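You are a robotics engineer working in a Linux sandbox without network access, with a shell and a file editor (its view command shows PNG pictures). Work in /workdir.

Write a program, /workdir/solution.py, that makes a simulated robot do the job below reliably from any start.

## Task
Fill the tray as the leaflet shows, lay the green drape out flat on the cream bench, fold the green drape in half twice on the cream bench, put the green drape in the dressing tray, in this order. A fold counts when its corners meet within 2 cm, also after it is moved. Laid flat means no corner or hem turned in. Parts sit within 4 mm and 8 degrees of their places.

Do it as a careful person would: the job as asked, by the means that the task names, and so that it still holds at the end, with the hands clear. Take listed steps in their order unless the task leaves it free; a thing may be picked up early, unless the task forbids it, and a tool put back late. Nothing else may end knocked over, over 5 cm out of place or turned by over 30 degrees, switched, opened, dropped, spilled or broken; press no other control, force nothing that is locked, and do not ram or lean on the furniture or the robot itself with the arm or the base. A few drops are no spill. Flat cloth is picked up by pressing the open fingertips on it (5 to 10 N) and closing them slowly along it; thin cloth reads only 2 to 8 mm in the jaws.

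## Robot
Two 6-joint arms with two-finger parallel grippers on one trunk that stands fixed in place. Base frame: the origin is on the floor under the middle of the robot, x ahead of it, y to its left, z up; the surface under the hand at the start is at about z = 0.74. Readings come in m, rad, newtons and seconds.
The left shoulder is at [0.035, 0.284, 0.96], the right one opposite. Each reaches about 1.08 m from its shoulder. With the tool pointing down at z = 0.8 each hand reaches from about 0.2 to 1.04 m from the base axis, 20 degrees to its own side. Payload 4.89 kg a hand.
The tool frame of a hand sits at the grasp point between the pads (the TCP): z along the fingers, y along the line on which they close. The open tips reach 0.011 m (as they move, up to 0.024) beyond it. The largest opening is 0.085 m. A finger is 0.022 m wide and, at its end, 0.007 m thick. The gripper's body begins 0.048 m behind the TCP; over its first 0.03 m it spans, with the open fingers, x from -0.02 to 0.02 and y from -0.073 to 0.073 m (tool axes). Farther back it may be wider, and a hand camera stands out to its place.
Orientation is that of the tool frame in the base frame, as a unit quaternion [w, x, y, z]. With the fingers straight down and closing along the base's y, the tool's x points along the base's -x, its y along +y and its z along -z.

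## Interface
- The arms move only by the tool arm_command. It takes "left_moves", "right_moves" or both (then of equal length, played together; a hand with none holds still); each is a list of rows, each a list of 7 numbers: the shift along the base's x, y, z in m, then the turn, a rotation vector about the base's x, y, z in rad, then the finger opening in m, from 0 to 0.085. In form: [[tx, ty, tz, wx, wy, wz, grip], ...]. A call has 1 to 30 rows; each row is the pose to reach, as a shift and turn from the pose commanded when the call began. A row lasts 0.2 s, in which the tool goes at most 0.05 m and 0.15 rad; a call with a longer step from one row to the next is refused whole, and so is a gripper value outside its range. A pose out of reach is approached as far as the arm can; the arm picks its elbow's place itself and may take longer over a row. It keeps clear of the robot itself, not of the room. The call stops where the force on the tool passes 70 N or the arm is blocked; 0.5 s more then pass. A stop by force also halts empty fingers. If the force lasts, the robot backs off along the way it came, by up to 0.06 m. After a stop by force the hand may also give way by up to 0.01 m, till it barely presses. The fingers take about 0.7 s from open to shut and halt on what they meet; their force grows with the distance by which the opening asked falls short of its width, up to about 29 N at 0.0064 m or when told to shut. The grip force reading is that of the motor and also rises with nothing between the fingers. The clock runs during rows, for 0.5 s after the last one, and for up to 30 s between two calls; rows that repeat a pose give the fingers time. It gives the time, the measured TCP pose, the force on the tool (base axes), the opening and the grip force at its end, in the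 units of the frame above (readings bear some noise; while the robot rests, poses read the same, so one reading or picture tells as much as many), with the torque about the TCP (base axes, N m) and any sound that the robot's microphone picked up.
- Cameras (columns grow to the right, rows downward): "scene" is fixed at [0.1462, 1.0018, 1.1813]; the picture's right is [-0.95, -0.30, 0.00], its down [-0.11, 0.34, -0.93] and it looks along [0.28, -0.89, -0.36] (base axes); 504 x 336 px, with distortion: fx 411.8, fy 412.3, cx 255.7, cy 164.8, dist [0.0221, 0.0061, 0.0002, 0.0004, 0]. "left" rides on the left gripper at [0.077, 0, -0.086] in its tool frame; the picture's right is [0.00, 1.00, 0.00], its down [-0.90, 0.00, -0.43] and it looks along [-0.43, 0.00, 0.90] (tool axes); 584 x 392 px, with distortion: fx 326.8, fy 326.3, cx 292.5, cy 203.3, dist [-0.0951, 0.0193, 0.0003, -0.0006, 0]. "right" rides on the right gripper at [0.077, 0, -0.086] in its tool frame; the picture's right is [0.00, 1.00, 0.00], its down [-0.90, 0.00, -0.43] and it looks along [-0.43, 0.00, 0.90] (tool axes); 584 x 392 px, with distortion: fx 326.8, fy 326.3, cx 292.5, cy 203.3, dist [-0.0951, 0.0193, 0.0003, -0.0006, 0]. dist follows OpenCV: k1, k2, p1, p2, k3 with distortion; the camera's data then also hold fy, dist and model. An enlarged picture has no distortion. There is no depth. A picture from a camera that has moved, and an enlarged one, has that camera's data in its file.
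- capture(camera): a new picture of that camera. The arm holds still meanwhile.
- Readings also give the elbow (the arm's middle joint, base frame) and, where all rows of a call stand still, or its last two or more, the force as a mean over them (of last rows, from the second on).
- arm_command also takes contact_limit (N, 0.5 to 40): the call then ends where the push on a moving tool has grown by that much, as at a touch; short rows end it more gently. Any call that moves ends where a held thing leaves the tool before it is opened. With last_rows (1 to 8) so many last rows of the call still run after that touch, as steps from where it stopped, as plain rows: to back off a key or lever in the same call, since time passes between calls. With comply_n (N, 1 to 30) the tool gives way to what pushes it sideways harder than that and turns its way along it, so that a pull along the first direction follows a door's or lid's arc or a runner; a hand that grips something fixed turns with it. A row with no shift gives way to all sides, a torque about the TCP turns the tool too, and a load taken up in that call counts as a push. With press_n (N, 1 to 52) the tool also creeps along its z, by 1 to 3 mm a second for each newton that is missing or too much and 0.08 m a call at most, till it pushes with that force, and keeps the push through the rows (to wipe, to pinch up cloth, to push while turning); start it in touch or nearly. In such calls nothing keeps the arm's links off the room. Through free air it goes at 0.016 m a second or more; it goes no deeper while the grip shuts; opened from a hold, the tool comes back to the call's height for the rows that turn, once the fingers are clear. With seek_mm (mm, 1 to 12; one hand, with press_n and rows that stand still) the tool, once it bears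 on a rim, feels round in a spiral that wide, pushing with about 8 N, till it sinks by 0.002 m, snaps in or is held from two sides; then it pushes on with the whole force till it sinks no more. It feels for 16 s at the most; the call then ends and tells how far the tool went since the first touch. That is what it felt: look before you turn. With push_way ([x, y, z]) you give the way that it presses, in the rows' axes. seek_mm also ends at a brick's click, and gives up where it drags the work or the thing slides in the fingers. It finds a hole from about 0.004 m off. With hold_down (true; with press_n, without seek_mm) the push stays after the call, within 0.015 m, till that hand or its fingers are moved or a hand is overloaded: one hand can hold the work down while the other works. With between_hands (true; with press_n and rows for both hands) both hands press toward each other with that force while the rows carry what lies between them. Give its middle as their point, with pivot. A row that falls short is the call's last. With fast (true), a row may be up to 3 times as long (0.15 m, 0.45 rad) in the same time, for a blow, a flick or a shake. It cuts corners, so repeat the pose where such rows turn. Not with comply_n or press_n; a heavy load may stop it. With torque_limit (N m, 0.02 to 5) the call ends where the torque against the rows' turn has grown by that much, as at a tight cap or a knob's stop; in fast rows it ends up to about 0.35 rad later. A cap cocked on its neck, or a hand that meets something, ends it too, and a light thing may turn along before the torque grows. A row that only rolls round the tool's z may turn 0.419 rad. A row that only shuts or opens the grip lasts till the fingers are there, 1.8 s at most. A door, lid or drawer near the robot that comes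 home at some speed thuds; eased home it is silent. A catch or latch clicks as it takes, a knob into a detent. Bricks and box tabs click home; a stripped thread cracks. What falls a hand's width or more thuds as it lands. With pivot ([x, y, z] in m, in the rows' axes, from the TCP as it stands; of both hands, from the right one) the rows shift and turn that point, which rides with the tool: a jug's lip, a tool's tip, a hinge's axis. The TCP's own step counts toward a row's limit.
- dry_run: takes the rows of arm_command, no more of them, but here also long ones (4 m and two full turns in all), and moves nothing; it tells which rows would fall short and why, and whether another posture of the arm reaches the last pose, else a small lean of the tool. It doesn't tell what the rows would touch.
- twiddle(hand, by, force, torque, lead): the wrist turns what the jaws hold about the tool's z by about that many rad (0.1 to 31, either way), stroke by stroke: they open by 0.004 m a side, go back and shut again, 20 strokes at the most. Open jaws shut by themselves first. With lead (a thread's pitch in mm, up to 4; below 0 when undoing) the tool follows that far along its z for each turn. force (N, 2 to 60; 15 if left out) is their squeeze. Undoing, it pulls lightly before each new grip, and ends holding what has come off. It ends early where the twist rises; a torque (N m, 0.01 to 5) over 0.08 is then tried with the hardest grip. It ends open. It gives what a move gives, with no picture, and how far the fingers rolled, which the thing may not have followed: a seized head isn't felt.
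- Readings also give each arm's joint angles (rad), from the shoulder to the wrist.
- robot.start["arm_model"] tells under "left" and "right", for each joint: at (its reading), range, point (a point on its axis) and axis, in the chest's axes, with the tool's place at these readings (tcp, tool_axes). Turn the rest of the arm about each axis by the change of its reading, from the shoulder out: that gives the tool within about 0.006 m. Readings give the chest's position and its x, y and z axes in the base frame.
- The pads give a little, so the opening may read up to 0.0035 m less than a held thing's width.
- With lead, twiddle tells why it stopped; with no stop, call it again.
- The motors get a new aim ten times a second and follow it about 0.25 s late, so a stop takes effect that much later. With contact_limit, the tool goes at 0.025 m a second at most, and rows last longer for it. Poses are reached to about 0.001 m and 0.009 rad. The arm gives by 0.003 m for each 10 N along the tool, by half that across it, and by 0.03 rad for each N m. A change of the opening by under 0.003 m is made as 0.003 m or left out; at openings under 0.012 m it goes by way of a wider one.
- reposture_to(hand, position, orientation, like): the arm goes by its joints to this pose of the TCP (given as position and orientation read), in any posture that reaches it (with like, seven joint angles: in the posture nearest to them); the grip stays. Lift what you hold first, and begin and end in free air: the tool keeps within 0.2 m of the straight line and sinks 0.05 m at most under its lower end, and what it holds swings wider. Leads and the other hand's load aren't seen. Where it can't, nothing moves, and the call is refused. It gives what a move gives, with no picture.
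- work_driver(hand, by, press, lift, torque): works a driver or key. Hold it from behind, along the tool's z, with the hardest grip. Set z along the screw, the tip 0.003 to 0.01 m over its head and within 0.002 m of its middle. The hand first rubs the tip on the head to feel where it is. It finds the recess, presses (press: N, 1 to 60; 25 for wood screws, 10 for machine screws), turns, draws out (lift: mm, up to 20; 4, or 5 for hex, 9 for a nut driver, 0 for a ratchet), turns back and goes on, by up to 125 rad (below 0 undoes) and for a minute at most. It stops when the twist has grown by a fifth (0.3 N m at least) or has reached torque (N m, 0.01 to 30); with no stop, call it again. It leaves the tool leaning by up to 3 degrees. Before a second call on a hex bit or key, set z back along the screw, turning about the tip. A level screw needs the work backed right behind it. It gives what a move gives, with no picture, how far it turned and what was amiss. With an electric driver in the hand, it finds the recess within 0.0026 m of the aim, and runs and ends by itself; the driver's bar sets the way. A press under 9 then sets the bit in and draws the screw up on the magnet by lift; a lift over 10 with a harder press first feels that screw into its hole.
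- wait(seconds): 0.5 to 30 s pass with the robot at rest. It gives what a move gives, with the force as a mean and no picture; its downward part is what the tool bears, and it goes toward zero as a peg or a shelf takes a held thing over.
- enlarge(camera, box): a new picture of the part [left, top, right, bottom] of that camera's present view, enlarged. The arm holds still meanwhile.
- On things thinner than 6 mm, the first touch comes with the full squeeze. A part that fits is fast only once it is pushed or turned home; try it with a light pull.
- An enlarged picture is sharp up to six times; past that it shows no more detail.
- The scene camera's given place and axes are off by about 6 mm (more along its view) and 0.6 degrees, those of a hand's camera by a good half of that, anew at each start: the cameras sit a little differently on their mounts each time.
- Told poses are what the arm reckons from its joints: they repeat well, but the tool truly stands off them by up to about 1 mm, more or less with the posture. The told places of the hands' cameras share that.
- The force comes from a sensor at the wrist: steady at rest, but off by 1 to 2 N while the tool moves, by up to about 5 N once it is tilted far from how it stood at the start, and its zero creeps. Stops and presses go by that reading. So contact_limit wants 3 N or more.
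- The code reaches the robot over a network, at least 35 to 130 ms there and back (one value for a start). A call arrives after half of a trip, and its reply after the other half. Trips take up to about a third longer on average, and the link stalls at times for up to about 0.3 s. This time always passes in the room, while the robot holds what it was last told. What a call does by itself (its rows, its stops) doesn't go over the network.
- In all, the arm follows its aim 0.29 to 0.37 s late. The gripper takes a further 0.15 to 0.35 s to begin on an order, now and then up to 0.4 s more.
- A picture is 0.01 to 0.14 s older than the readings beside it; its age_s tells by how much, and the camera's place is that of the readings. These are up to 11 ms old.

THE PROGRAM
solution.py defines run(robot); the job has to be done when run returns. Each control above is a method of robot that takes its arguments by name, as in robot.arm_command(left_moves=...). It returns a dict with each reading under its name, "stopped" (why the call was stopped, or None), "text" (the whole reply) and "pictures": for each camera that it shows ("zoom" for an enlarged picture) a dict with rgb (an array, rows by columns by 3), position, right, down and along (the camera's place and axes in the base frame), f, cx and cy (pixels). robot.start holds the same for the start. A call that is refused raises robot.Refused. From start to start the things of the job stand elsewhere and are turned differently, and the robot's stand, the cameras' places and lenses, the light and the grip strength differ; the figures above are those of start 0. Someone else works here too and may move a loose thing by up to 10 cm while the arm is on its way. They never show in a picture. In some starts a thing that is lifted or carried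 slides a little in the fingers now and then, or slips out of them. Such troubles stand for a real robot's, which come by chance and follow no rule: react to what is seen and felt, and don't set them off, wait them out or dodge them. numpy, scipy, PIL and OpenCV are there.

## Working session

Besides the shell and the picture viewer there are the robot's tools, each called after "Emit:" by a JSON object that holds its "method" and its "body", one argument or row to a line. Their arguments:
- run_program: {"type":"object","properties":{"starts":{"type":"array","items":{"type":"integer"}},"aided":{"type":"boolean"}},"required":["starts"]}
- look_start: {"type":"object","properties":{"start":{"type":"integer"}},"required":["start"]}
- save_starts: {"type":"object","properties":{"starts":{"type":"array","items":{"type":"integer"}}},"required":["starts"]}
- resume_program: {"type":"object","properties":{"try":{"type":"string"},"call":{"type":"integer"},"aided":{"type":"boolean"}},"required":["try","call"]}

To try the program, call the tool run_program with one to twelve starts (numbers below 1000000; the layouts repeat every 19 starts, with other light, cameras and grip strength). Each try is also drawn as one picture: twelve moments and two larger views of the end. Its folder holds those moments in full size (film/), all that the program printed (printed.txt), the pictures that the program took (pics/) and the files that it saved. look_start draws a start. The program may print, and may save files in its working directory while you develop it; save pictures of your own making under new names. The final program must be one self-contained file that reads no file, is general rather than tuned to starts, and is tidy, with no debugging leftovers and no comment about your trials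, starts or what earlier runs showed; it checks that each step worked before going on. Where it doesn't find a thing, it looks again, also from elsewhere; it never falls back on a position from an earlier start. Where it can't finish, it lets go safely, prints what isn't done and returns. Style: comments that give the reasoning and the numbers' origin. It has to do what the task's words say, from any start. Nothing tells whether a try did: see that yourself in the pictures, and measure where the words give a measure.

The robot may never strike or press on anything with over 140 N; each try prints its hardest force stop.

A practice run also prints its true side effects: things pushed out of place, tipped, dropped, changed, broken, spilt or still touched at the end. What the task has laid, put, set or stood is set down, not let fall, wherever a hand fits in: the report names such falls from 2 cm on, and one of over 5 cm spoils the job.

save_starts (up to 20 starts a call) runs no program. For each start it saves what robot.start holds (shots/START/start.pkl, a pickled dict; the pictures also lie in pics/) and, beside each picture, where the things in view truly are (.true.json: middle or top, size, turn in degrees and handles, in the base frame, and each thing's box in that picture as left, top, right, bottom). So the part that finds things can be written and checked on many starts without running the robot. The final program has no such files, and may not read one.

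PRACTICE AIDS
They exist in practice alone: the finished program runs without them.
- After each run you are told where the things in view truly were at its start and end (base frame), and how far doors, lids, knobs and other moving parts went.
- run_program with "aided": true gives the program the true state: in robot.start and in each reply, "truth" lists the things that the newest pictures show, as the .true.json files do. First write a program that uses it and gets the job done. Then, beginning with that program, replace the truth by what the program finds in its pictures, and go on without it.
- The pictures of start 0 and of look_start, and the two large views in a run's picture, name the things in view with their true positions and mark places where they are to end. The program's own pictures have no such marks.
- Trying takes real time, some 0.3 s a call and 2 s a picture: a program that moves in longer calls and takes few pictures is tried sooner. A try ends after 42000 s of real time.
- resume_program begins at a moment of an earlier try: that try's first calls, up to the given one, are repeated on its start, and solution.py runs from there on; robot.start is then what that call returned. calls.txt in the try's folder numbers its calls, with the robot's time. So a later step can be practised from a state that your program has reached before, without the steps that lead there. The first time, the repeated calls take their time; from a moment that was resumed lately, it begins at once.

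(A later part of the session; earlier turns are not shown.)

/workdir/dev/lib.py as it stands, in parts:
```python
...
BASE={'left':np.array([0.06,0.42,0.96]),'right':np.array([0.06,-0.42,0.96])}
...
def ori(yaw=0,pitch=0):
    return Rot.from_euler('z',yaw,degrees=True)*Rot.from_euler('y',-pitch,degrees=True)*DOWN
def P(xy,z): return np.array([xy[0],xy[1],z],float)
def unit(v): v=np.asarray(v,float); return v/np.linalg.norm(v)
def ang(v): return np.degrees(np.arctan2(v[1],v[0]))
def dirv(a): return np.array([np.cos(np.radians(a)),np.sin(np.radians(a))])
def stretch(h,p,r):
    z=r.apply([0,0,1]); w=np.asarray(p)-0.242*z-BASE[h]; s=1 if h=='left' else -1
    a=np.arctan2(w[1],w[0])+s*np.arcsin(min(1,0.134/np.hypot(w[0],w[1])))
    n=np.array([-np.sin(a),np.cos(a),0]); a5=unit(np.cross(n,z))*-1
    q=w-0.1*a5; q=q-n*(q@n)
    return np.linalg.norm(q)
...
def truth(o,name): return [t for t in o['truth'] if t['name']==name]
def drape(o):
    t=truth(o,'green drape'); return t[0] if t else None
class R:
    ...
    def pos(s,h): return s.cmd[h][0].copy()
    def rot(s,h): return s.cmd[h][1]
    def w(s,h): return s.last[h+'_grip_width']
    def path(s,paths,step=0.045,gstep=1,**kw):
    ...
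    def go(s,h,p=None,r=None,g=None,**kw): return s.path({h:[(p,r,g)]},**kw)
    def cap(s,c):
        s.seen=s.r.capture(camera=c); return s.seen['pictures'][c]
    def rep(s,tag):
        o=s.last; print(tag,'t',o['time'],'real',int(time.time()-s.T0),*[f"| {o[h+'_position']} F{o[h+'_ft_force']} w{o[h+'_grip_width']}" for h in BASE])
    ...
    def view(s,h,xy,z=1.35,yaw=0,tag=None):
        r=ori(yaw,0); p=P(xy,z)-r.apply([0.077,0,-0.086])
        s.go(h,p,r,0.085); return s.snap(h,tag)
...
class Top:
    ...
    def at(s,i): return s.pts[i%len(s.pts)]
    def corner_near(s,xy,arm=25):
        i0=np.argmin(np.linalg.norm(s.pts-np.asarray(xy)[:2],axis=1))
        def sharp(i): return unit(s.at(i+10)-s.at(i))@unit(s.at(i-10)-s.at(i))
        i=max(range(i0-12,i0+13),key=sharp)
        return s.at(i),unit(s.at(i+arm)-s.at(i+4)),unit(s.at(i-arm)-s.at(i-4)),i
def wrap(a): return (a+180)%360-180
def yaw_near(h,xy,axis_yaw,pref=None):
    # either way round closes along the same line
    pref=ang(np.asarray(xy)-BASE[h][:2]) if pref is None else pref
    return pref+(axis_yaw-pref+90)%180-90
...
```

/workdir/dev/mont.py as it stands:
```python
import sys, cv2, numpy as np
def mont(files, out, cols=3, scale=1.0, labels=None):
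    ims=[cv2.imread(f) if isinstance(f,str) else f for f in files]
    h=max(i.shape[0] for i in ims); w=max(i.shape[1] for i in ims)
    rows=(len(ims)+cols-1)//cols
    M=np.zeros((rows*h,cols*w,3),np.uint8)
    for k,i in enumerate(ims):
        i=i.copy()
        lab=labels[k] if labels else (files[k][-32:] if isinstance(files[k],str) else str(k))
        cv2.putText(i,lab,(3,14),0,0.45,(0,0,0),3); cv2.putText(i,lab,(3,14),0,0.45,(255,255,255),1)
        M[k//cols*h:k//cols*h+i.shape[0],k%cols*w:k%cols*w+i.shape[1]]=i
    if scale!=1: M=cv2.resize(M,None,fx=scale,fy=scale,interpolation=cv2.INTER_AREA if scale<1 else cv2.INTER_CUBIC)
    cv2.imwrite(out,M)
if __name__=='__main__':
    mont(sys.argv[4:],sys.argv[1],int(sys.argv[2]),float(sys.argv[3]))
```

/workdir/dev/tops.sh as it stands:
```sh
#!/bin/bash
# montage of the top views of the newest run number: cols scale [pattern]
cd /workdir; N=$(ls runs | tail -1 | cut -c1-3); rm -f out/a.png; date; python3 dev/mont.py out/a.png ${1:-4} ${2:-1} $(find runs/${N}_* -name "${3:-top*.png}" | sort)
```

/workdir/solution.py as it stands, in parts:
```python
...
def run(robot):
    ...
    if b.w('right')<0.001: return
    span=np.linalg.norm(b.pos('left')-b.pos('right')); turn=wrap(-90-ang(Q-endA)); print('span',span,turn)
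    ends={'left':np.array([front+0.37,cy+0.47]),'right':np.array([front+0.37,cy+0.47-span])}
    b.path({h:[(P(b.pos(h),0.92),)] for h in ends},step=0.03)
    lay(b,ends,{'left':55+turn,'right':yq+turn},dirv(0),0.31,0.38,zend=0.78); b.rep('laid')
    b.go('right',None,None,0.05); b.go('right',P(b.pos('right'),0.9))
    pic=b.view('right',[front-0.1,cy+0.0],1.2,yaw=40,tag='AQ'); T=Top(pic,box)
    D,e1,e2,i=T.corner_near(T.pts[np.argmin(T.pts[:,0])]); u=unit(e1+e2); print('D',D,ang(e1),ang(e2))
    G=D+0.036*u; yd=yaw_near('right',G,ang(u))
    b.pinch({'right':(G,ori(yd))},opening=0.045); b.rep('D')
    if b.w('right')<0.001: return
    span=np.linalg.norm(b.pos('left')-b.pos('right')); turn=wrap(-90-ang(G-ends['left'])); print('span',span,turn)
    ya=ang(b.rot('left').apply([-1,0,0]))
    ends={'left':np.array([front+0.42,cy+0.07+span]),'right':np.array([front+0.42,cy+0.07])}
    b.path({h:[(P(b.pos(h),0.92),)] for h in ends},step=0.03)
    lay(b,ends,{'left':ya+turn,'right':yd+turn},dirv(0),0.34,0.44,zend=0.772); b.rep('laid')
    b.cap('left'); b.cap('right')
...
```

```bash
cd /workdir; cat >> dev/lib.py <<'E'
def pinch_pose(h,xy,axis_yaw,pref=None):
    y0=yaw_near(h,xy,axis_yaw,pref); out=ang(np.asarray(xy)-BASE[h][:2]); best=None
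    for dy in range(0,91,5):
        y=y0+np.clip(wrap(out-y0),-dy,dy)
        for t in range(0,36,5):
            r=ori(y,t); p=P(xy,ZB)-r.apply([0.011*(t>0),0,0.023])
            if max(stretch(h,p,r),stretch(h,p+[0,0,0.05],r))<0.799:
                if best is None or dy+t<best[0]: best=(dy+t,p,r,y,t)
                break
    if best is None: raise RuntimeError('out of reach %s'%xy)
    return best[1:]
def pinch2(b,tg,opening=0.04,force=8,pics=True,rows=6,zs=ZB):
    # tg: hand -> (xy, axis yaw)
    ps={h:pinch_pose(h,xy,y) for h,(xy,y) in tg.items()}; up=np.array([0,0,1.]); o=(zs-ZB)*up
    b.path({h:[(p+o+0.05*up,r,opening),(p+o+0.01*up,)] for h,(p,r,y,t) in ps.items()})
    for h,(p,r,y,t) in ps.items(): b.go(h,p+o-0.008*up,contact_limit=4,step=0.005)
    if pics: [b.cap(h) for h in tg]
    b.path({h:[(None,None,opening)]*2+[(None,None,0)] for h in tg},gstep=opening/rows+1e-6,press_n=force,push_way=[0,0,-1])
    if pics: [b.cap(h) for h in tg]
    print('  pinch',{h:(round(v[2]),v[3],b.w(h)) for h,v in ps.items()},b.last['time'])
    return {h:v[2] for h,v in ps.items()}
def taut(b,most):
    l,r=b.pos('left'),b.pos('right'); u=unit(l-r); s=np.linalg.norm(l-r)
    o=b.go('left',l+u*(most-s),step=0.005,contact_limit=3)
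    print('  taut',round(s,3),'->',round(np.linalg.norm(b.pos('left')-b.pos('right')),3),bool(o['stopped']),o['left_ft_force'],o['right_ft_force'],b.w('left'),b.w('right'))
    return np.linalg.norm(b.pos('left')-b.pos('right'))
def lay2(b,ends,yaws,d,L,travel,zend,most=None):
    b.path({h:[(P(ends[h]-d*travel,ZB+L+0.045),ori(yaws[h]))] for h in ends},step=0.04)
    if most:
        s=taut(b,most)-0.006; ends['left']=ends['right']+unit(ends['left']-ends['right'])*s
    else: b.path({h:[(None,)]*4 for h in ends})
    prof=[(0.04,L+0.03),(0.13,L-0.02),(travel-0.025,zend+0.03),(travel,zend)]
    b.path({h:[(P(ends[h]-d*(travel-s),ZB+z),ori(yaws[h])) for s,z in prof] for h in ends},step=0.035)
E
cat > dev/e6.py <<'E'
def run(robot):
    b=R(robot); b.c=np.array(truth(robot.start,'cream bench')[0]['top'][:2]); front=b.c[0]-0.365; cy=b.c[1]
    box=(front-0.02,front+0.6,cy-0.15,cy+0.6)
    d=drape(robot.start); A=np.array(d['own_corners'][1][:2])
    b.path({'left':[(P(A,0.95),ori(0))],'right':[([0.45,-0.15,1.15],ori(0))]})
    T=Top(b.cap('left'),box); A,e1,e2,i=T.corner_near(A); u=unit(e1+e2)
    ya=pinch2(b,{'left':(A+0.033*u,ang(u))},opening=0.04,pics=False)['left']
    if b.w('left')<0.001: return
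    dr=dirv(65); endA=np.array([front+0.08,cy+0.06])+dr*0.43
    b.go('left',P(b.pos('left'),0.95),step=0.03)
    lay2(b,{'left':endA},{'left':65},dr,0.47,0.56,0.09)
    pic=b.view('right',[front-0.06,cy+0.02],1.2,yaw=30,tag='kite'); T=Top(pic,box)
    i=np.argmax(np.linalg.norm(T.pts-endA,axis=1)); C=T.at(i)
    j=i+110; t=unit(T.at(j+20)-T.at(j-20)); n=np.array([-t[1],t[0]]); Q=T.at(j)+0.016*n
    yq=pinch2(b,{'right':(Q,ang(n))},pics=False)['right']
    if b.w('right')<0.001: return
    span=np.linalg.norm(b.pos('left')-b.pos('right')); turn=wrap(-75-ang(Q-endA))
    q=np.array([front+0.36,cy+0.06]); ends={'left':q+span*dirv(105),'right':q}
    b.path({h:[(P(b.pos(h),0.92),)] for h in ends},step=0.03)
    lay2(b,ends,{'left':65+turn,'right':yq+turn},dirv(15),0.30,0.38,0.05,most=0.43)
    b.go('right',None,None,0.05); b.go('right',P(b.pos('right'),0.9))
    pic=b.view('right',[front-0.06,cy+0.1],1.2,yaw=20,tag='AQ'); T=Top(pic,box)
    D,e1,e2,i=T.corner_near(T.pts[np.argmin(T.pts@dirv(15))]); u=unit(e1+e2)
    G=D+0.033*u
    yd=pinch2(b,{'right':(G,ang(u))},pics=False)['right']
    if b.w('right')<0.001: return
    span=min(0.28,np.linalg.norm(b.pos('left')-b.pos('right')))
    ends={'left':np.array([front+0.38,cy+0.08+span]),'right':np.array([front+0.38,cy+0.08])}
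    b.path({h:[(P(b.pos(h),0.92),)] for h in ends},step=0.03)
    lay2(b,ends,{'left':45,'right':wrap(yd+(ang(G-b.pos('left')[:2])*-1-90))},dirv(0),0.34,0.44,0.03,most=0.36)
    b.cap('left'); b.cap('right')
    b.path({h:[(None,None,0.05)] for h in ends},gstep=0.015)
    b.path({h:[(P(b.pos(h),0.9),)] for h in ends})
    b.go('right',[0.5,-0.2,1.15],ori(0))
    b.view('left',[front+0.08,cy+0.26],1.3,tag='flat'); b.rep('end')
E
cat dev/lib.py dev/e6.py > solution.py
```

```text
(no output)
```

Emit:
{"method": "run_program", "body": {
  "starts": [4,8,9,10,15],
  "aided": true
}}

```text
start 4: the program ran to its end; ended at 10 s after 5 calls; force stops 0; side effects: drape is still touched; picture: runs/009_start4/film.png
truly, at the start (base frame, m): steel gallipot middle [0.552, -0.019, 0.76], turned 27.0 degrees; steel gallipot middle [0.549, -0.13, 0.76], turned 39.0 degrees; small iodine vial middle [0.543, -0.228, 0.779], turned -91.0 degrees; small spirit vial middle [0.565, -0.43, 0.779], turned -17.0 degrees; capped suture tube middle [0.56, -0.342, 0.778], turned 144.0 degrees; green drape middle [0.774, 0.222, 0.759], its own corners [[0.735, 0.242, 0.741], [0.684, 0.124, 0.741], [0.834, 0.23, 0.741], [0.824, 0.37, 0.741]], 26% lying open; cream bench top [0.873, 0.021, 0.74], turned -90.0 degrees; dressing tray top [0.773, -0.164, 0.744], turned -90.0 degrees; dressing tray middle [0.773, -0.224, 0.751], turned -90.0 degrees
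truly, at the end (base frame, m): steel gallipot middle [0.552, -0.019, 0.76], turned 27.0 degrees; steel gallipot middle [0.549, -0.13, 0.76], turned 39.0 degrees; small iodine vial middle [0.543, -0.228, 0.779], turned -91.0 degrees; small spirit vial middle [0.565, -0.43, 0.779], turned -17.0 degrees; capped suture tube middle [0.56, -0.342, 0.778], turned 144.0 degrees; green drape middle [0.776, 0.217, 0.758], its own corners [[0.734, 0.234, 0.741], [0.703, 0.113, 0.746], [0.835, 0.23, 0.741], [0.824, 0.37, 0.741]], 25% lying open; cream bench top [0.873, 0.021, 0.74], turned -90.0 degrees; dressing tray top [0.773, -0.164, 0.744], turned -90.0 degrees; dressing tray middle [0.773, -0.224, 0.751], turned -90.0 degrees
  pinch {'left': (47, 0, 0.0)} 9.7

start 8: the program ran to its end; ended at 10 s after 5 calls; force stops 0; side effects: drape is still touched; picture: runs/009_start8/film.png
truly, at the start (base frame, m): steel gallipot middle [0.563, 0.042, 0.76], turned 68.0 degrees; steel gallipot middle [0.539, -0.19, 0.76], turned 112.0 degrees; small iodine vial middle [0.552, -0.042, 0.779], turned -107.0 degrees; small spirit vial middle [0.534, -0.306, 0.779], turned 164.0 degrees; capped suture tube middle [0.499, -0.391, 0.778], turned -130.0 degrees; green drape middle [0.751, 0.179, 0.759], its own corners [[0.721, 0.19, 0.741], [0.663, 0.083, 0.741], [0.805, 0.194, 0.741], [0.801, 0.321, 0.741]], 26% lying open; cream bench top [0.823, 0.021, 0.74], turned -90.0 degrees; dressing tray top [0.723, -0.164, 0.744], turned -90.0 degrees; dressing tray middle [0.723, -0.224, 0.751], turned -90.0 degrees; leaflet middle [0.986, -0.192, 0.873], turned -94.0 degrees
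truly, at the end (base frame, m): steel gallipot middle [0.563, 0.042, 0.76], turned 68.0 degrees; steel gallipot middle [0.539, -0.19, 0.76], turned 112.0 degrees; small iodine vial middle [0.552, -0.042, 0.779], turned -107.0 degrees; small spirit vial middle [0.534, -0.306, 0.779], turned 164.0 degrees; capped suture tube middle [0.499, -0.391, 0.778], turned -130.0 degrees; green drape middle [0.753, 0.176, 0.758], its own corners [[0.723, 0.188, 0.741], [0.684, 0.072, 0.748], [0.805, 0.194, 0.741], [0.801, 0.321, 0.741]], 25% lying open; cream bench top [0.823, 0.021, 0.74], turned -90.0 degrees; dressing tray top [0.723, -0.164, 0.744], turned -90.0 degrees; dressing tray middle [0.723, -0.224, 0.751], turned -90.0 degrees; leaflet middle [0.986, -0.192, 0.873], turned -94.0 degrees
  pinch {'left': (44, 0, 0.0)} 9.9

start 9: the program ran to its end; ended at 82 s after 36 calls; force stops 0; side effects: none; picture: runs/009_start9/film.png
truly, at the start (base frame, m): steel gallipot middle [0.55, 0.109, 0.76], turned 178.0 degrees; steel gallipot middle [0.506, -0.066, 0.76], turned -47.0 degrees; small iodine vial middle [0.53, -0.286, 0.779], turned -87.0 degrees; small spirit vial middle [0.524, -0.367, 0.779], turned -137.0 degrees; capped suture tube middle [0.471, -0.181, 0.778], turned 142.0 degrees; green drape middle [0.792, 0.314, 0.759], its own corners [[0.761, 0.328, 0.741], [0.665, 0.262, 0.741], [0.854, 0.296, 0.742], [0.937, 0.405, 0.749]], 25% lying open; cream bench top [0.823, 0.071, 0.74], turned -90.0 degrees; dressing tray top [0.723, -0.114, 0.744], turned -90.0 degrees; dressing tray middle [0.723, -0.174, 0.751], turned -90.0 degrees
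truly, at the end (base frame, m): steel gallipot middle [0.55, 0.109, 0.76], turned 178.0 degrees; steel gallipot middle [0.506, -0.066, 0.76], turned -47.0 degrees; small iodine vial middle [0.53, -0.286, 0.779], turned -87.0 degrees; small spirit vial middle [0.524, -0.367, 0.779], turned -137.0 degrees; capped suture tube middle [0.471, -0.181, 0.778], turned 142.0 degrees; green drape middle [0.629, 0.196, 0.745], its own corners [[0.839, 0.119, 0.741], [0.519, 0.193, 0.744], [0.429, 0.229, 0.67], [0.586, 0.106, 0.766]], 38% lying open; cream bench top [0.823, 0.071, 0.74], turned -90.0 degrees; dressing tray top [0.723, -0.114, 0.744], turned -90.0 degrees
  pinch {'left': (19, 0, 0.0012)} 8.6
  kite [[0.576, 0.229, 0.742], [0.696, 0.499, 0.793], [0.569, 0.311, 0.741], [0.45, 0.127, 0.741]] 0.43
  pinch {'right': (103, 0, 0.0023)} 32.7
  taut 0.397 -> 0.43 False [0.1, -1.7, 0.3] [-0.1, 1.0, -0.4] 0.0009 0.0023
  AQ [[0.462, 0.296, 0.741], [0.682, 0.516, 0.758], [0.618, 0.229, 0.741], [0.756, 0.114, 0.742]] 0.63
  pinch {'right': (6, 0, 0.0023)} 57.1
stopped stopped in row 10 (left hand): the held thing left the tool; the commanded pose is now the
  taut 0.28 -> 0.36 False [-0.1, -0.7, 0.3] [0.1, 0.0, -0.3] 0.0 0.0023
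  flat [[0.839, 0.119, 0.741], [0.519, 0.193, 0.744], [0.429, 0.229, 0.67], [0.586, 0.106, 0.766]] 0.38
end t 81.4 real 649 | [0.6148, 0.331, 1.214] F[0.6, 0.0, 0.3] w0.0853 | [0.5004, -0.1995, 1.1497] F[-0.1, 0.4, -0.3] w0.0505

start 10: the program ran to its end; ended at 9 s after 5 calls; force stops 0; side effects: drape is still touched; picture: runs/009_start10/film.png
truly, at the start (base frame, m): steel gallipot middle [0.632, 0.044, 0.76], turned 167.0 degrees; steel gallipot middle [0.551, -0.04, 0.76], turned 41.0 degrees; small iodine vial middle [0.591, -0.208, 0.779], turned 27.0 degrees; small spirit vial middle [0.542, -0.281, 0.779], turned 98.0 degrees; capped suture tube middle [0.633, -0.485, 0.778], turned -138.0 degrees; green drape middle [0.728, 0.221, 0.759], its own corners [[0.693, 0.229, 0.741], [0.605, 0.156, 0.741], [0.788, 0.227, 0.741], [0.855, 0.33, 0.741]], 25% lying open; cream bench top [0.873, 0.021, 0.74], turned -90.0 degrees; dressing tray top [0.773, -0.164, 0.744], turned -90.0 degrees; dressing tray middle [0.773, -0.224, 0.751], turned -90.0 degrees
truly, at the end (base frame, m): steel gallipot middle [0.632, 0.044, 0.76], turned 167.0 degrees; steel gallipot middle [0.551, -0.04, 0.76], turned 41.0 degrees; small iodine vial middle [0.591, -0.208, 0.779], turned 27.0 degrees; small spirit vial middle [0.542, -0.281, 0.779], turned 98.0 degrees; capped suture tube middle [0.633, -0.485, 0.778], turned -138.0 degrees; green drape middle [0.728, 0.217, 0.758], its own corners [[0.694, 0.226, 0.741], [0.621, 0.141, 0.75], [0.786, 0.227, 0.741], [0.855, 0.33, 0.741]], 24% lying open; cream bench top [0.873, 0.021, 0.74], turned -90.0 degrees; dressing tray top [0.773, -0.164, 0.744], turned -90.0 degrees
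  pinch {'left': (28, 0, 0.0)} 8.8

start 15: the program ran to its end; ended at 8 s after 5 calls; force stops 0; side effects: drape is still touched; picture: runs/009_start15/film.png
truly, at the start (base frame, m): steel gallipot middle [0.661, 0.134, 0.76], turned 99.0 degrees; steel gallipot middle [0.571, 0.036, 0.76], turned -15.0 degrees; small iodine vial middle [0.643, -0.364, 0.779], turned -12.0 degrees; small spirit vial middle [0.548, -0.232, 0.779], turned -40.0 degrees; capped suture tube middle [0.521, -0.031, 0.778], turned -88.0 degrees; green drape middle [0.714, 0.385, 0.759], its own corners [[0.682, 0.391, 0.741], [0.645, 0.272, 0.741], [0.753, 0.401, 0.741], [0.783, 0.532, 0.75]], 25% lying open; cream bench top [0.873, 0.121, 0.74], turned -90.0 degrees; dressing tray top [0.773, -0.064, 0.744], turned -90.0 degrees; dressing tray middle [0.773, -0.124, 0.751], turned -90.0 degrees
truly, at the end (base frame, m): steel gallipot middle [0.661, 0.134, 0.76], turned 99.0 degrees; steel gallipot middle [0.571, 0.036, 0.76], turned -15.0 degrees; small iodine vial middle [0.643, -0.364, 0.779], turned -12.0 degrees; small spirit vial middle [0.548, -0.232, 0.779], turned -40.0 degrees; capped suture tube middle [0.521, -0.031, 0.778], turned -88.0 degrees; green drape middle [0.716, 0.38, 0.758], its own corners [[0.679, 0.382, 0.741], [0.671, 0.263, 0.741], [0.753, 0.401, 0.741], [0.784, 0.532, 0.75]], 25% lying open; cream bench top [0.873, 0.121, 0.74], turned -90.0 degrees; dressing tray top [0.773, -0.064, 0.744], turned -90.0 degrees
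  pinch {'left': (51, 0, 0.0)} 8.5
```

```bash
cd /workdir; dev/tops.sh 5 0.9
```

```text
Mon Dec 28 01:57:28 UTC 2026
```

View /workdir/out/a.png

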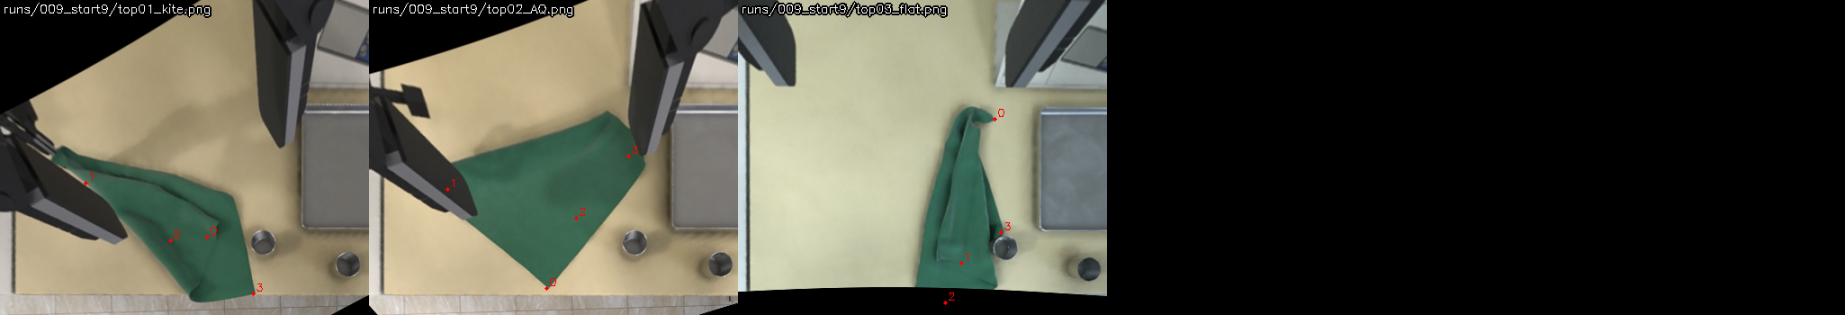

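```bash
cd /workdir; cat >> dev/lib.py <<'E'
def wrench(b,h): return np.array(b.last[h+'_ft_force']),np.array(b.last[h+'_ft_torque'])
def pinch3(b,h,xy,axis_yaw,opening=0.04,force=8,rows=8,level=4,pics=False):
    p,r,y,t=pinch_pose(h,xy,axis_yaw); up=np.array([0,0,1.]); log=[]
    b.path({h:[(p+0.05*up,r,opening),(p+0.014*up,),(None,)]}); F0,T0=wrench(b,h)
    b.go(h,p-0.008*up,contact_limit=4,step=0.005)
    for k in range(level+1):
        b.path({h:[(None,)]*2},press_n=force,push_way=[0,0,-1]); F,T=wrench(b,h); F=F-F0; T=T-T0
        ya=b.rot(h).apply([0,1,0]); ax=unit(np.cross(ya,up))
        lever=(T@ax-np.cross(b.rot(h).apply([0,0,0.023]),F*[1,1,0])@ax)/max(F[2],1)
        log.append((round(F[2],1),round(lever*1000),round(b.pos(h)[2]-ZB,4)))
        if abs(lever)<0.3*opening or k==level: break
        s=np.sign(lever); q=Rot.from_rotvec(ax*s*np.radians(1.3)); piv=b.pos(h)+b.rot(h).apply([0,s*(opening/2+0.003),0.023])
        b.go(h,piv+q.apply(b.pos(h)-piv)+0.0005*up,q*b.rot(h))
    if pics: b.cap(h)
    b.path({h:[(None,None,0)]},gstep=opening/rows+1e-6,press_n=force,push_way=[0,0,-1]); F,T=wrench(b,h)
    if pics: b.cap(h)
    print('  pinch',h,round(y),t,'op',opening,'rows',rows,log,'->',b.w(h),round((F-F0)[2],1),'t',b.last['time'])
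    return y
E
cat > dev/e7.py <<'E'
def run(robot):
    b=R(robot); b.c=np.array(truth(robot.start,'cream bench')[0]['top'][:2]); front=b.c[0]-0.365; cy=b.c[1]
    box=(front-0.02,front+0.6,cy-0.15,cy+0.6)
    d=drape(robot.start); A=np.array(d['own_corners'][1][:2])
    for op,dd,rows,force in ((0.04,0.033,6,8),(0.03,0.026,6,8),(0.04,0.033,3,8)):
        b.path({'left':[(P(A,0.9),ori(0),0.085)]})
        T=Top(b.cap('left'),box); A,e1,e2,i=T.corner_near(drape(b.seen)['own_corners'][1]); u=unit(e1+e2)
        pinch3(b,'left',A+dd*u,ang(u),op,force,rows,pics=True)
        p=b.pos('left'); b.go('left',p+P(-u*0.015,0.03),step=0.02); print('   lifted',b.w('left'))
        b.go('left',p+P(-u*0.005,0.001),step=0.02); b.go('left',None,None,op+0.006,gstep=0.012); b.go('left',p+[0,0,0.05])
E
cat dev/lib.py dev/e7.py > solution.py
```

```text
(no output)
```

Emit:
{"method": "run_program", "body": {
  "starts": [4,8,10,15],
  "aided": true
}}

```text
start 4: the program ran to its end; ended at 58 s after 42 calls; force stops 0; side effects: none; picture: runs/010_start4/film.png
truly, at the start (base frame, m): steel gallipot middle [0.552, -0.019, 0.76], turned 27.0 degrees; steel gallipot middle [0.549, -0.13, 0.76], turned 39.0 degrees; small iodine vial middle [0.543, -0.228, 0.779], turned -91.0 degrees; small spirit vial middle [0.565, -0.43, 0.779], turned -17.0 degrees; capped suture tube middle [0.56, -0.342, 0.778], turned 144.0 degrees; green drape middle [0.774, 0.222, 0.759], its own corners [[0.735, 0.242, 0.741], [0.684, 0.124, 0.741], [0.834, 0.23, 0.741], [0.824, 0.37, 0.741]], 26% lying open; cream bench top [0.873, 0.021, 0.74], turned -90.0 degrees; dressing tray top [0.773, -0.164, 0.744], turned -90.0 degrees; dressing tray middle [0.773, -0.224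, 0.751], turned -90.0 degrees
truly, at the end (base frame, m): steel gallipot middle [0.552, -0.019, 0.76], turned 27.0 degrees; steel gallipot middle [0.549, -0.13, 0.76], turned 39.0 degrees; small iodine vial middle [0.543, -0.228, 0.779], turned -91.0 degrees; small spirit vial middle [0.565, -0.43, 0.779], turned -17.0 degrees; capped suture tube middle [0.56, -0.342, 0.778], turned 144.0 degrees; green drape middle [0.769, 0.207, 0.757], its own corners [[0.722, 0.222, 0.741], [0.691, 0.086, 0.745], [0.832, 0.229, 0.741], [0.824, 0.37, 0.741]], 28% lying open; cream bench top [0.873, 0.021, 0.74], turned -90.0 degrees; dressing tray top [0.773, -0.164, 0.744], turned -90.0 degrees; dressing tray middle [0.773, -0.224, 0.751], turned -90.0 degrees
  pinch left 45 0 op 0.04 rows 6 [(np.float64(6.5), 16, np.float64(0.0256)), (np.float64(6.9), -3, np.float64(0.0253))] -> 0.0014 8.8 t 13.1
   lifted 0.0014
  pinch left 48 0 op 0.03 rows 6 [(np.float64(6.3), -24, np.float64(0.0264)), (np.float64(7.3), -5, np.float64(0.0267))] -> 0.0007 8.3 t 31.3
   lifted 0.0007
  pinch left 64 0 op 0.04 rows 3 [(np.float64(6.0), 29, np.float64(0.0253)), (np.float64(6.9), -4, np.float64(0.0253))] -> 0.0024 9.5 t 51.0
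   lifted 0.0024

start 8: the program ran to its end; ended at 52 s after 40 calls; force stops 0; side effects: none; picture: runs/010_start8/film.png
truly, at the start (base frame, m): steel gallipot middle [0.563, 0.042, 0.76], turned 68.0 degrees; steel gallipot middle [0.539, -0.19, 0.76], turned 112.0 degrees; small iodine vial middle [0.552, -0.042, 0.779], turned -107.0 degrees; small spirit vial middle [0.534, -0.306, 0.779], turned 164.0 degrees; capped suture tube middle [0.499, -0.391, 0.778], turned -130.0 degrees; green drape middle [0.751, 0.179, 0.759], its own corners [[0.721, 0.19, 0.741], [0.663, 0.083, 0.741], [0.805, 0.194, 0.741], [0.801, 0.321, 0.741]], 26% lying open; cream bench top [0.823, 0.021, 0.74], turned -90.0 degrees; dressing tray top [0.723, -0.164, 0.744], turned -90.0 degrees; dressing tray middle [0.723, -0.224, 0.751], turned -90.0 degrees; leaflet middle [0.986, -0.192, 0.873], turned -94.0 degrees
truly, at the end (base frame, m): steel gallipot middle [0.563, 0.042, 0.76], turned 68.0 degrees; steel gallipot middle [0.539, -0.19, 0.76], turned 112.0 degrees; small spirit vial middle [0.534, -0.306, 0.779], turned 164.0 degrees; capped suture tube middle [0.499, -0.391, 0.778], turned -130.0 degrees; green drape middle [0.749, 0.174, 0.757], its own corners [[0.717, 0.189, 0.741], [0.657, 0.068, 0.741], [0.805, 0.194, 0.741], [0.801, 0.321, 0.741]], 27% lying open; cream bench top [0.823, 0.021, 0.74], turned -90.0 degrees; dressing tray top [0.723, -0.164, 0.744], turned -90.0 degrees; dressing tray middle [0.723, -0.224, 0.751], turned -90.0 degrees; leaflet middle [0.986, -0.192, 0.873], turned -94.0 degrees
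  pinch left 42 0 op 0.04 rows 6 [(np.float64(6.2), 14, np.float64(0.026)), (np.float64(7.0), -1, np.float64(0.0256))] -> 0.0 7.4 t 12.7
   lifted 0.0
  pinch left 49 0 op 0.03 rows 6 [(np.float64(5.4), -15, np.float64(0.0266)), (np.float64(6.3), 0, np.float64(0.0268))] -> 0.0016 5.9 t 29.5
   lifted 0.0016
  pinch left -114 0 op 0.04 rows 3 [(np.float64(4.8), 1, np.float64(0.0256))] -> 0.0 6.6 t 46.7
stopped stopped in row 2 (left hand): the held thing left the tool; the commanded pose is now the 
   lifted 0.0

start 10: the program ran to its end; ended at 62 s after 46 calls; force stops 0; side effects: none; picture: runs/010_start10/film.png
truly, at the start (base frame, m): steel gallipot middle [0.632, 0.044, 0.76], turned 167.0 degrees; steel gallipot middle [0.551, -0.04, 0.76], turned 41.0 degrees; small iodine vial middle [0.591, -0.208, 0.779], turned 27.0 degrees; small spirit vial middle [0.542, -0.281, 0.779], turned 98.0 degrees; capped suture tube middle [0.633, -0.485, 0.778], turned -138.0 degrees; green drape middle [0.728, 0.221, 0.759], its own corners [[0.693, 0.229, 0.741], [0.605, 0.156, 0.741], [0.788, 0.227, 0.741], [0.855, 0.33, 0.741]], 25% lying open; cream bench top [0.873, 0.021, 0.74], turned -90.0 degrees; dressing tray top [0.773, -0.164, 0.744], turned -90.0 degrees; dressing tray middle [0.773, -0.224, 0.751], turned -90.0 degrees
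truly, at the end (base frame, m): steel gallipot middle [0.632, 0.044, 0.76], turned 167.0 degrees; steel gallipot middle [0.551, -0.04, 0.76], turned 41.0 degrees; small iodine vial middle [0.591, -0.208, 0.779], turned 27.0 degrees; small spirit vial middle [0.542, -0.281, 0.779], turned 98.0 degrees; capped suture tube middle [0.633, -0.485, 0.778], turned -138.0 degrees; green drape middle [0.72, 0.215, 0.757], its own corners [[0.671, 0.22, 0.741], [0.606, 0.12, 0.741], [0.783, 0.229, 0.741], [0.855, 0.33, 0.741]], 27% lying open; cream bench top [0.873, 0.021, 0.74], turned -90.0 degrees; dressing tray top [0.773, -0.164, 0.744], turned -90.0 degrees; dressing tray middle [0.773, -0.224, 0.751], turned -90.0 degrees
  pinch left 27 0 op 0.04 rows 6 [(np.float64(6.0), 32, np.float64(0.0257)), (np.float64(6.5), 13, np.float64(0.0256)), (np.float64(7.9), -14, np.float64(0.0255)), (np.float64(8.4), 0, np.float64(0.0254))] -> 0.0065 8.7 t 18.9
   lifted 0.0021
  pinch left 31 0 op 0.03 rows 6 [(np.float64(5.6), 23, np.float64(0.0259)), (np.float64(7.3), 10, np.float64(0.0257)), (np.float64(6.5), -8, np.float64(0.0255))] -> 0.0025 6.9 t 39.5
   lifted 0.0025
  pinch left 45 0 op 0.04 rows 3 [(np.float64(5.7), -4, np.float64(0.0255))] -> 0.0025 6.2 t 54.8
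   lifted 0.0025

start 15: the program ran to its end; ended at 65 s after 42 calls; force stops 0; side effects: none; picture: runs/010_start15/film.png
truly, at the start (base frame, m): steel gallipot middle [0.661, 0.134, 0.76], turned 99.0 degrees; steel gallipot middle [0.571, 0.036, 0.76], turned -15.0 degrees; small iodine vial middle [0.643, -0.364, 0.779], turned -12.0 degrees; small spirit vial middle [0.548, -0.232, 0.779], turned -40.0 degrees; capped suture tube middle [0.521, -0.031, 0.778], turned -88.0 degrees; green drape middle [0.714, 0.385, 0.759], its own corners [[0.682, 0.391, 0.741], [0.645, 0.272, 0.741], [0.753, 0.401, 0.741], [0.783, 0.532, 0.75]], 25% lying open; cream bench top [0.873, 0.121, 0.74], turned -90.0 degrees; dressing tray top [0.773, -0.064, 0.744], turned -90.0 degrees; dressing tray middle [0.773, -0.124, 0.751], turned -90.0 degrees
truly, at the end (base frame, m): steel gallipot middle [0.661, 0.134, 0.76], turned 99.0 degrees; steel gallipot middle [0.571, 0.036, 0.76], turned -15.0 degrees; small iodine vial middle [0.643, -0.364, 0.779], turned -12.0 degrees; small spirit vial middle [0.548, -0.232, 0.779], turned -40.0 degrees; capped suture tube middle [0.521, -0.031, 0.778], turned -88.0 degrees; green drape middle [0.709, 0.374, 0.757], its own corners [[0.666, 0.371, 0.741], [0.647, 0.242, 0.743], [0.753, 0.401, 0.741], [0.784, 0.532, 0.75]], 27% lying open; cream bench top [0.873, 0.121, 0.74], turned -90.0 degrees; dressing tray top [0.773, -0.064, 0.744], turned -90.0 degrees; dressing tray middle [0.773, -0.124, 0.751], turned -90.0 degrees
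  pinch left 50 0 op 0.04 rows 6 [(np.float64(5.6), 31, np.float64(0.0256)), (np.float64(6.7), 2, np.float64(0.0254))] -> 0.0029 6.9 t 13.9
   lifted 0.0029
  pinch left 53 0 op 0.03 rows 6 [(np.float64(7.4), 13, np.float64(0.0259)), (np.float64(7.4), -7, np.float64(0.0258))] -> 0.002 6.8 t 34.2
   lifted 0.002
  pinch left 57 0 op 0.04 rows 3 [(np.float64(4.9), -15, np.float64(0.0258)), (np.float64(5.8), -2, np.float64(0.0256))] -> 0.004 6.5 t 57.5
   lifted 0.002
```

```bash
cd /workdir; python3 - <<'E'
import sys,glob,cv2; sys.path.insert(0,'dev'); from mont import mont
ims=[];lab=[]
for s in (4,8,10,15):
    fs=sorted(glob.glob(f'runs/010_start{s}/pics/*left.png'))[1:]
    for f in fs[:9]:
        ims.append(cv2.imread(f)[140:350,190:400]); lab.append(f'{s} {f[-12:-9]}')
mont(ims,'out/a.png',9,0.85,lab)
E
```

```text
(no output)
```

View /workdir/out/a.png

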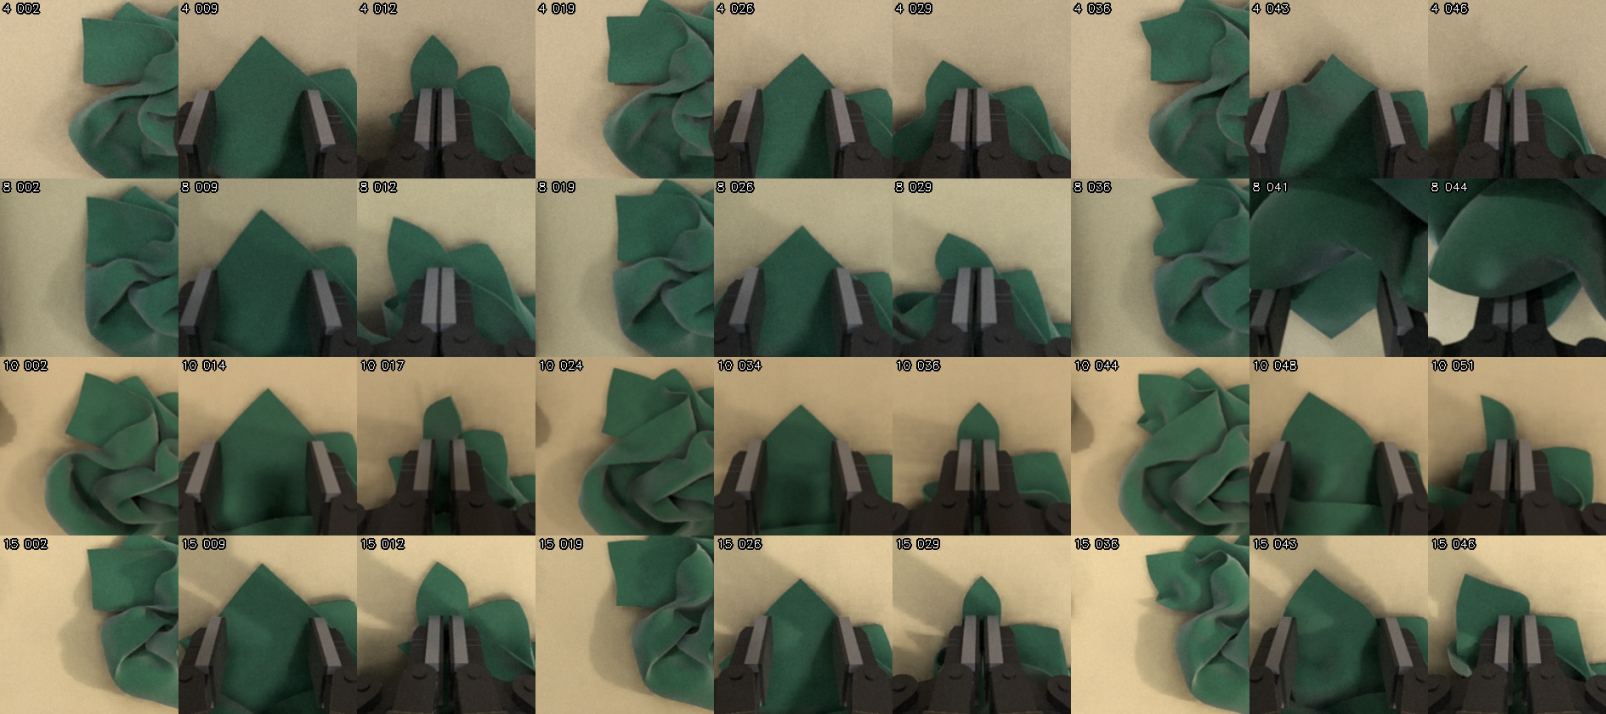

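```bash
cd /workdir; head -16 runs/010_start4/calls.txt | tr '\n' ';'
python3 - <<'E'
s=open('dev/lib.py').read()
s=s.replace("log.append((round(F[2],1),round(lever*1000),round(b.pos(h)[2]-ZB,4)))","log.append('%.0fN/%d'%(F[2],lever*1000))")
s+='''
def grab(b,h,xy,yaw,op=0.046,tries=3,inward=None):
    for k in range(tries):
        y=pinch3(b,h,xy,yaw,op,9,12)
        if b.w(h)>0.0018: return y
        b.go(h,b.pos(h)+[0,0,0.002],None,op+0.005,gstep=0.015); b.go(h,b.pos(h)+[0,0,0.02])
        if inward is not None: xy=xy+0.005*inward
    raise RuntimeError('no grip')
'''
open('dev/lib.py','w').write(s)
s=open('dev/e6.py').read()
s=s.replace("pinch2(b,{'left':(A+0.033*u,ang(u))},opening=0.04,pics=False)['left']","grab(b,'left',A+0.036*u,ang(u),inward=u)")
s=s.replace("pinch2(b,{'right':(Q,ang(n))},pics=False)['right']","grab(b,'right',Q,ang(n),inward=n)")
s=s.replace("pinch2(b,{'right':(G,ang(u))},pics=False)['right']","grab(b,'right',G,ang(u),inward=u)").replace("D+0.033*u","D+0.036*u")
s=s.replace("[front+0.08,cy+0.06]","[front+0.12,cy+0.07]").replace("front+0.36,cy+0.06","front+0.39,cy+0.06").replace("most=0.43","most=0.45")
open('dev/e6.py','w').write(s)
E
cat dev/lib.py dev/e6.py > solution.py
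```

```text
1 1.9 s arm_command;2 2.0 s capture;3 4.5 s arm_command;4 6.1 s arm_command;5 7.3 s arm_command;6 8.2 s arm_command;7 9.4 s arm_command;8 9.5 s capture;9 13.1 s arm_command;10 13.2 s capture;11 14.3 s arm_command;12 15.5 s arm_command;13 18.5 s arm_command;14 19.6 s arm_command;15 21.6 s arm_command;16 21.7 s capture;
```

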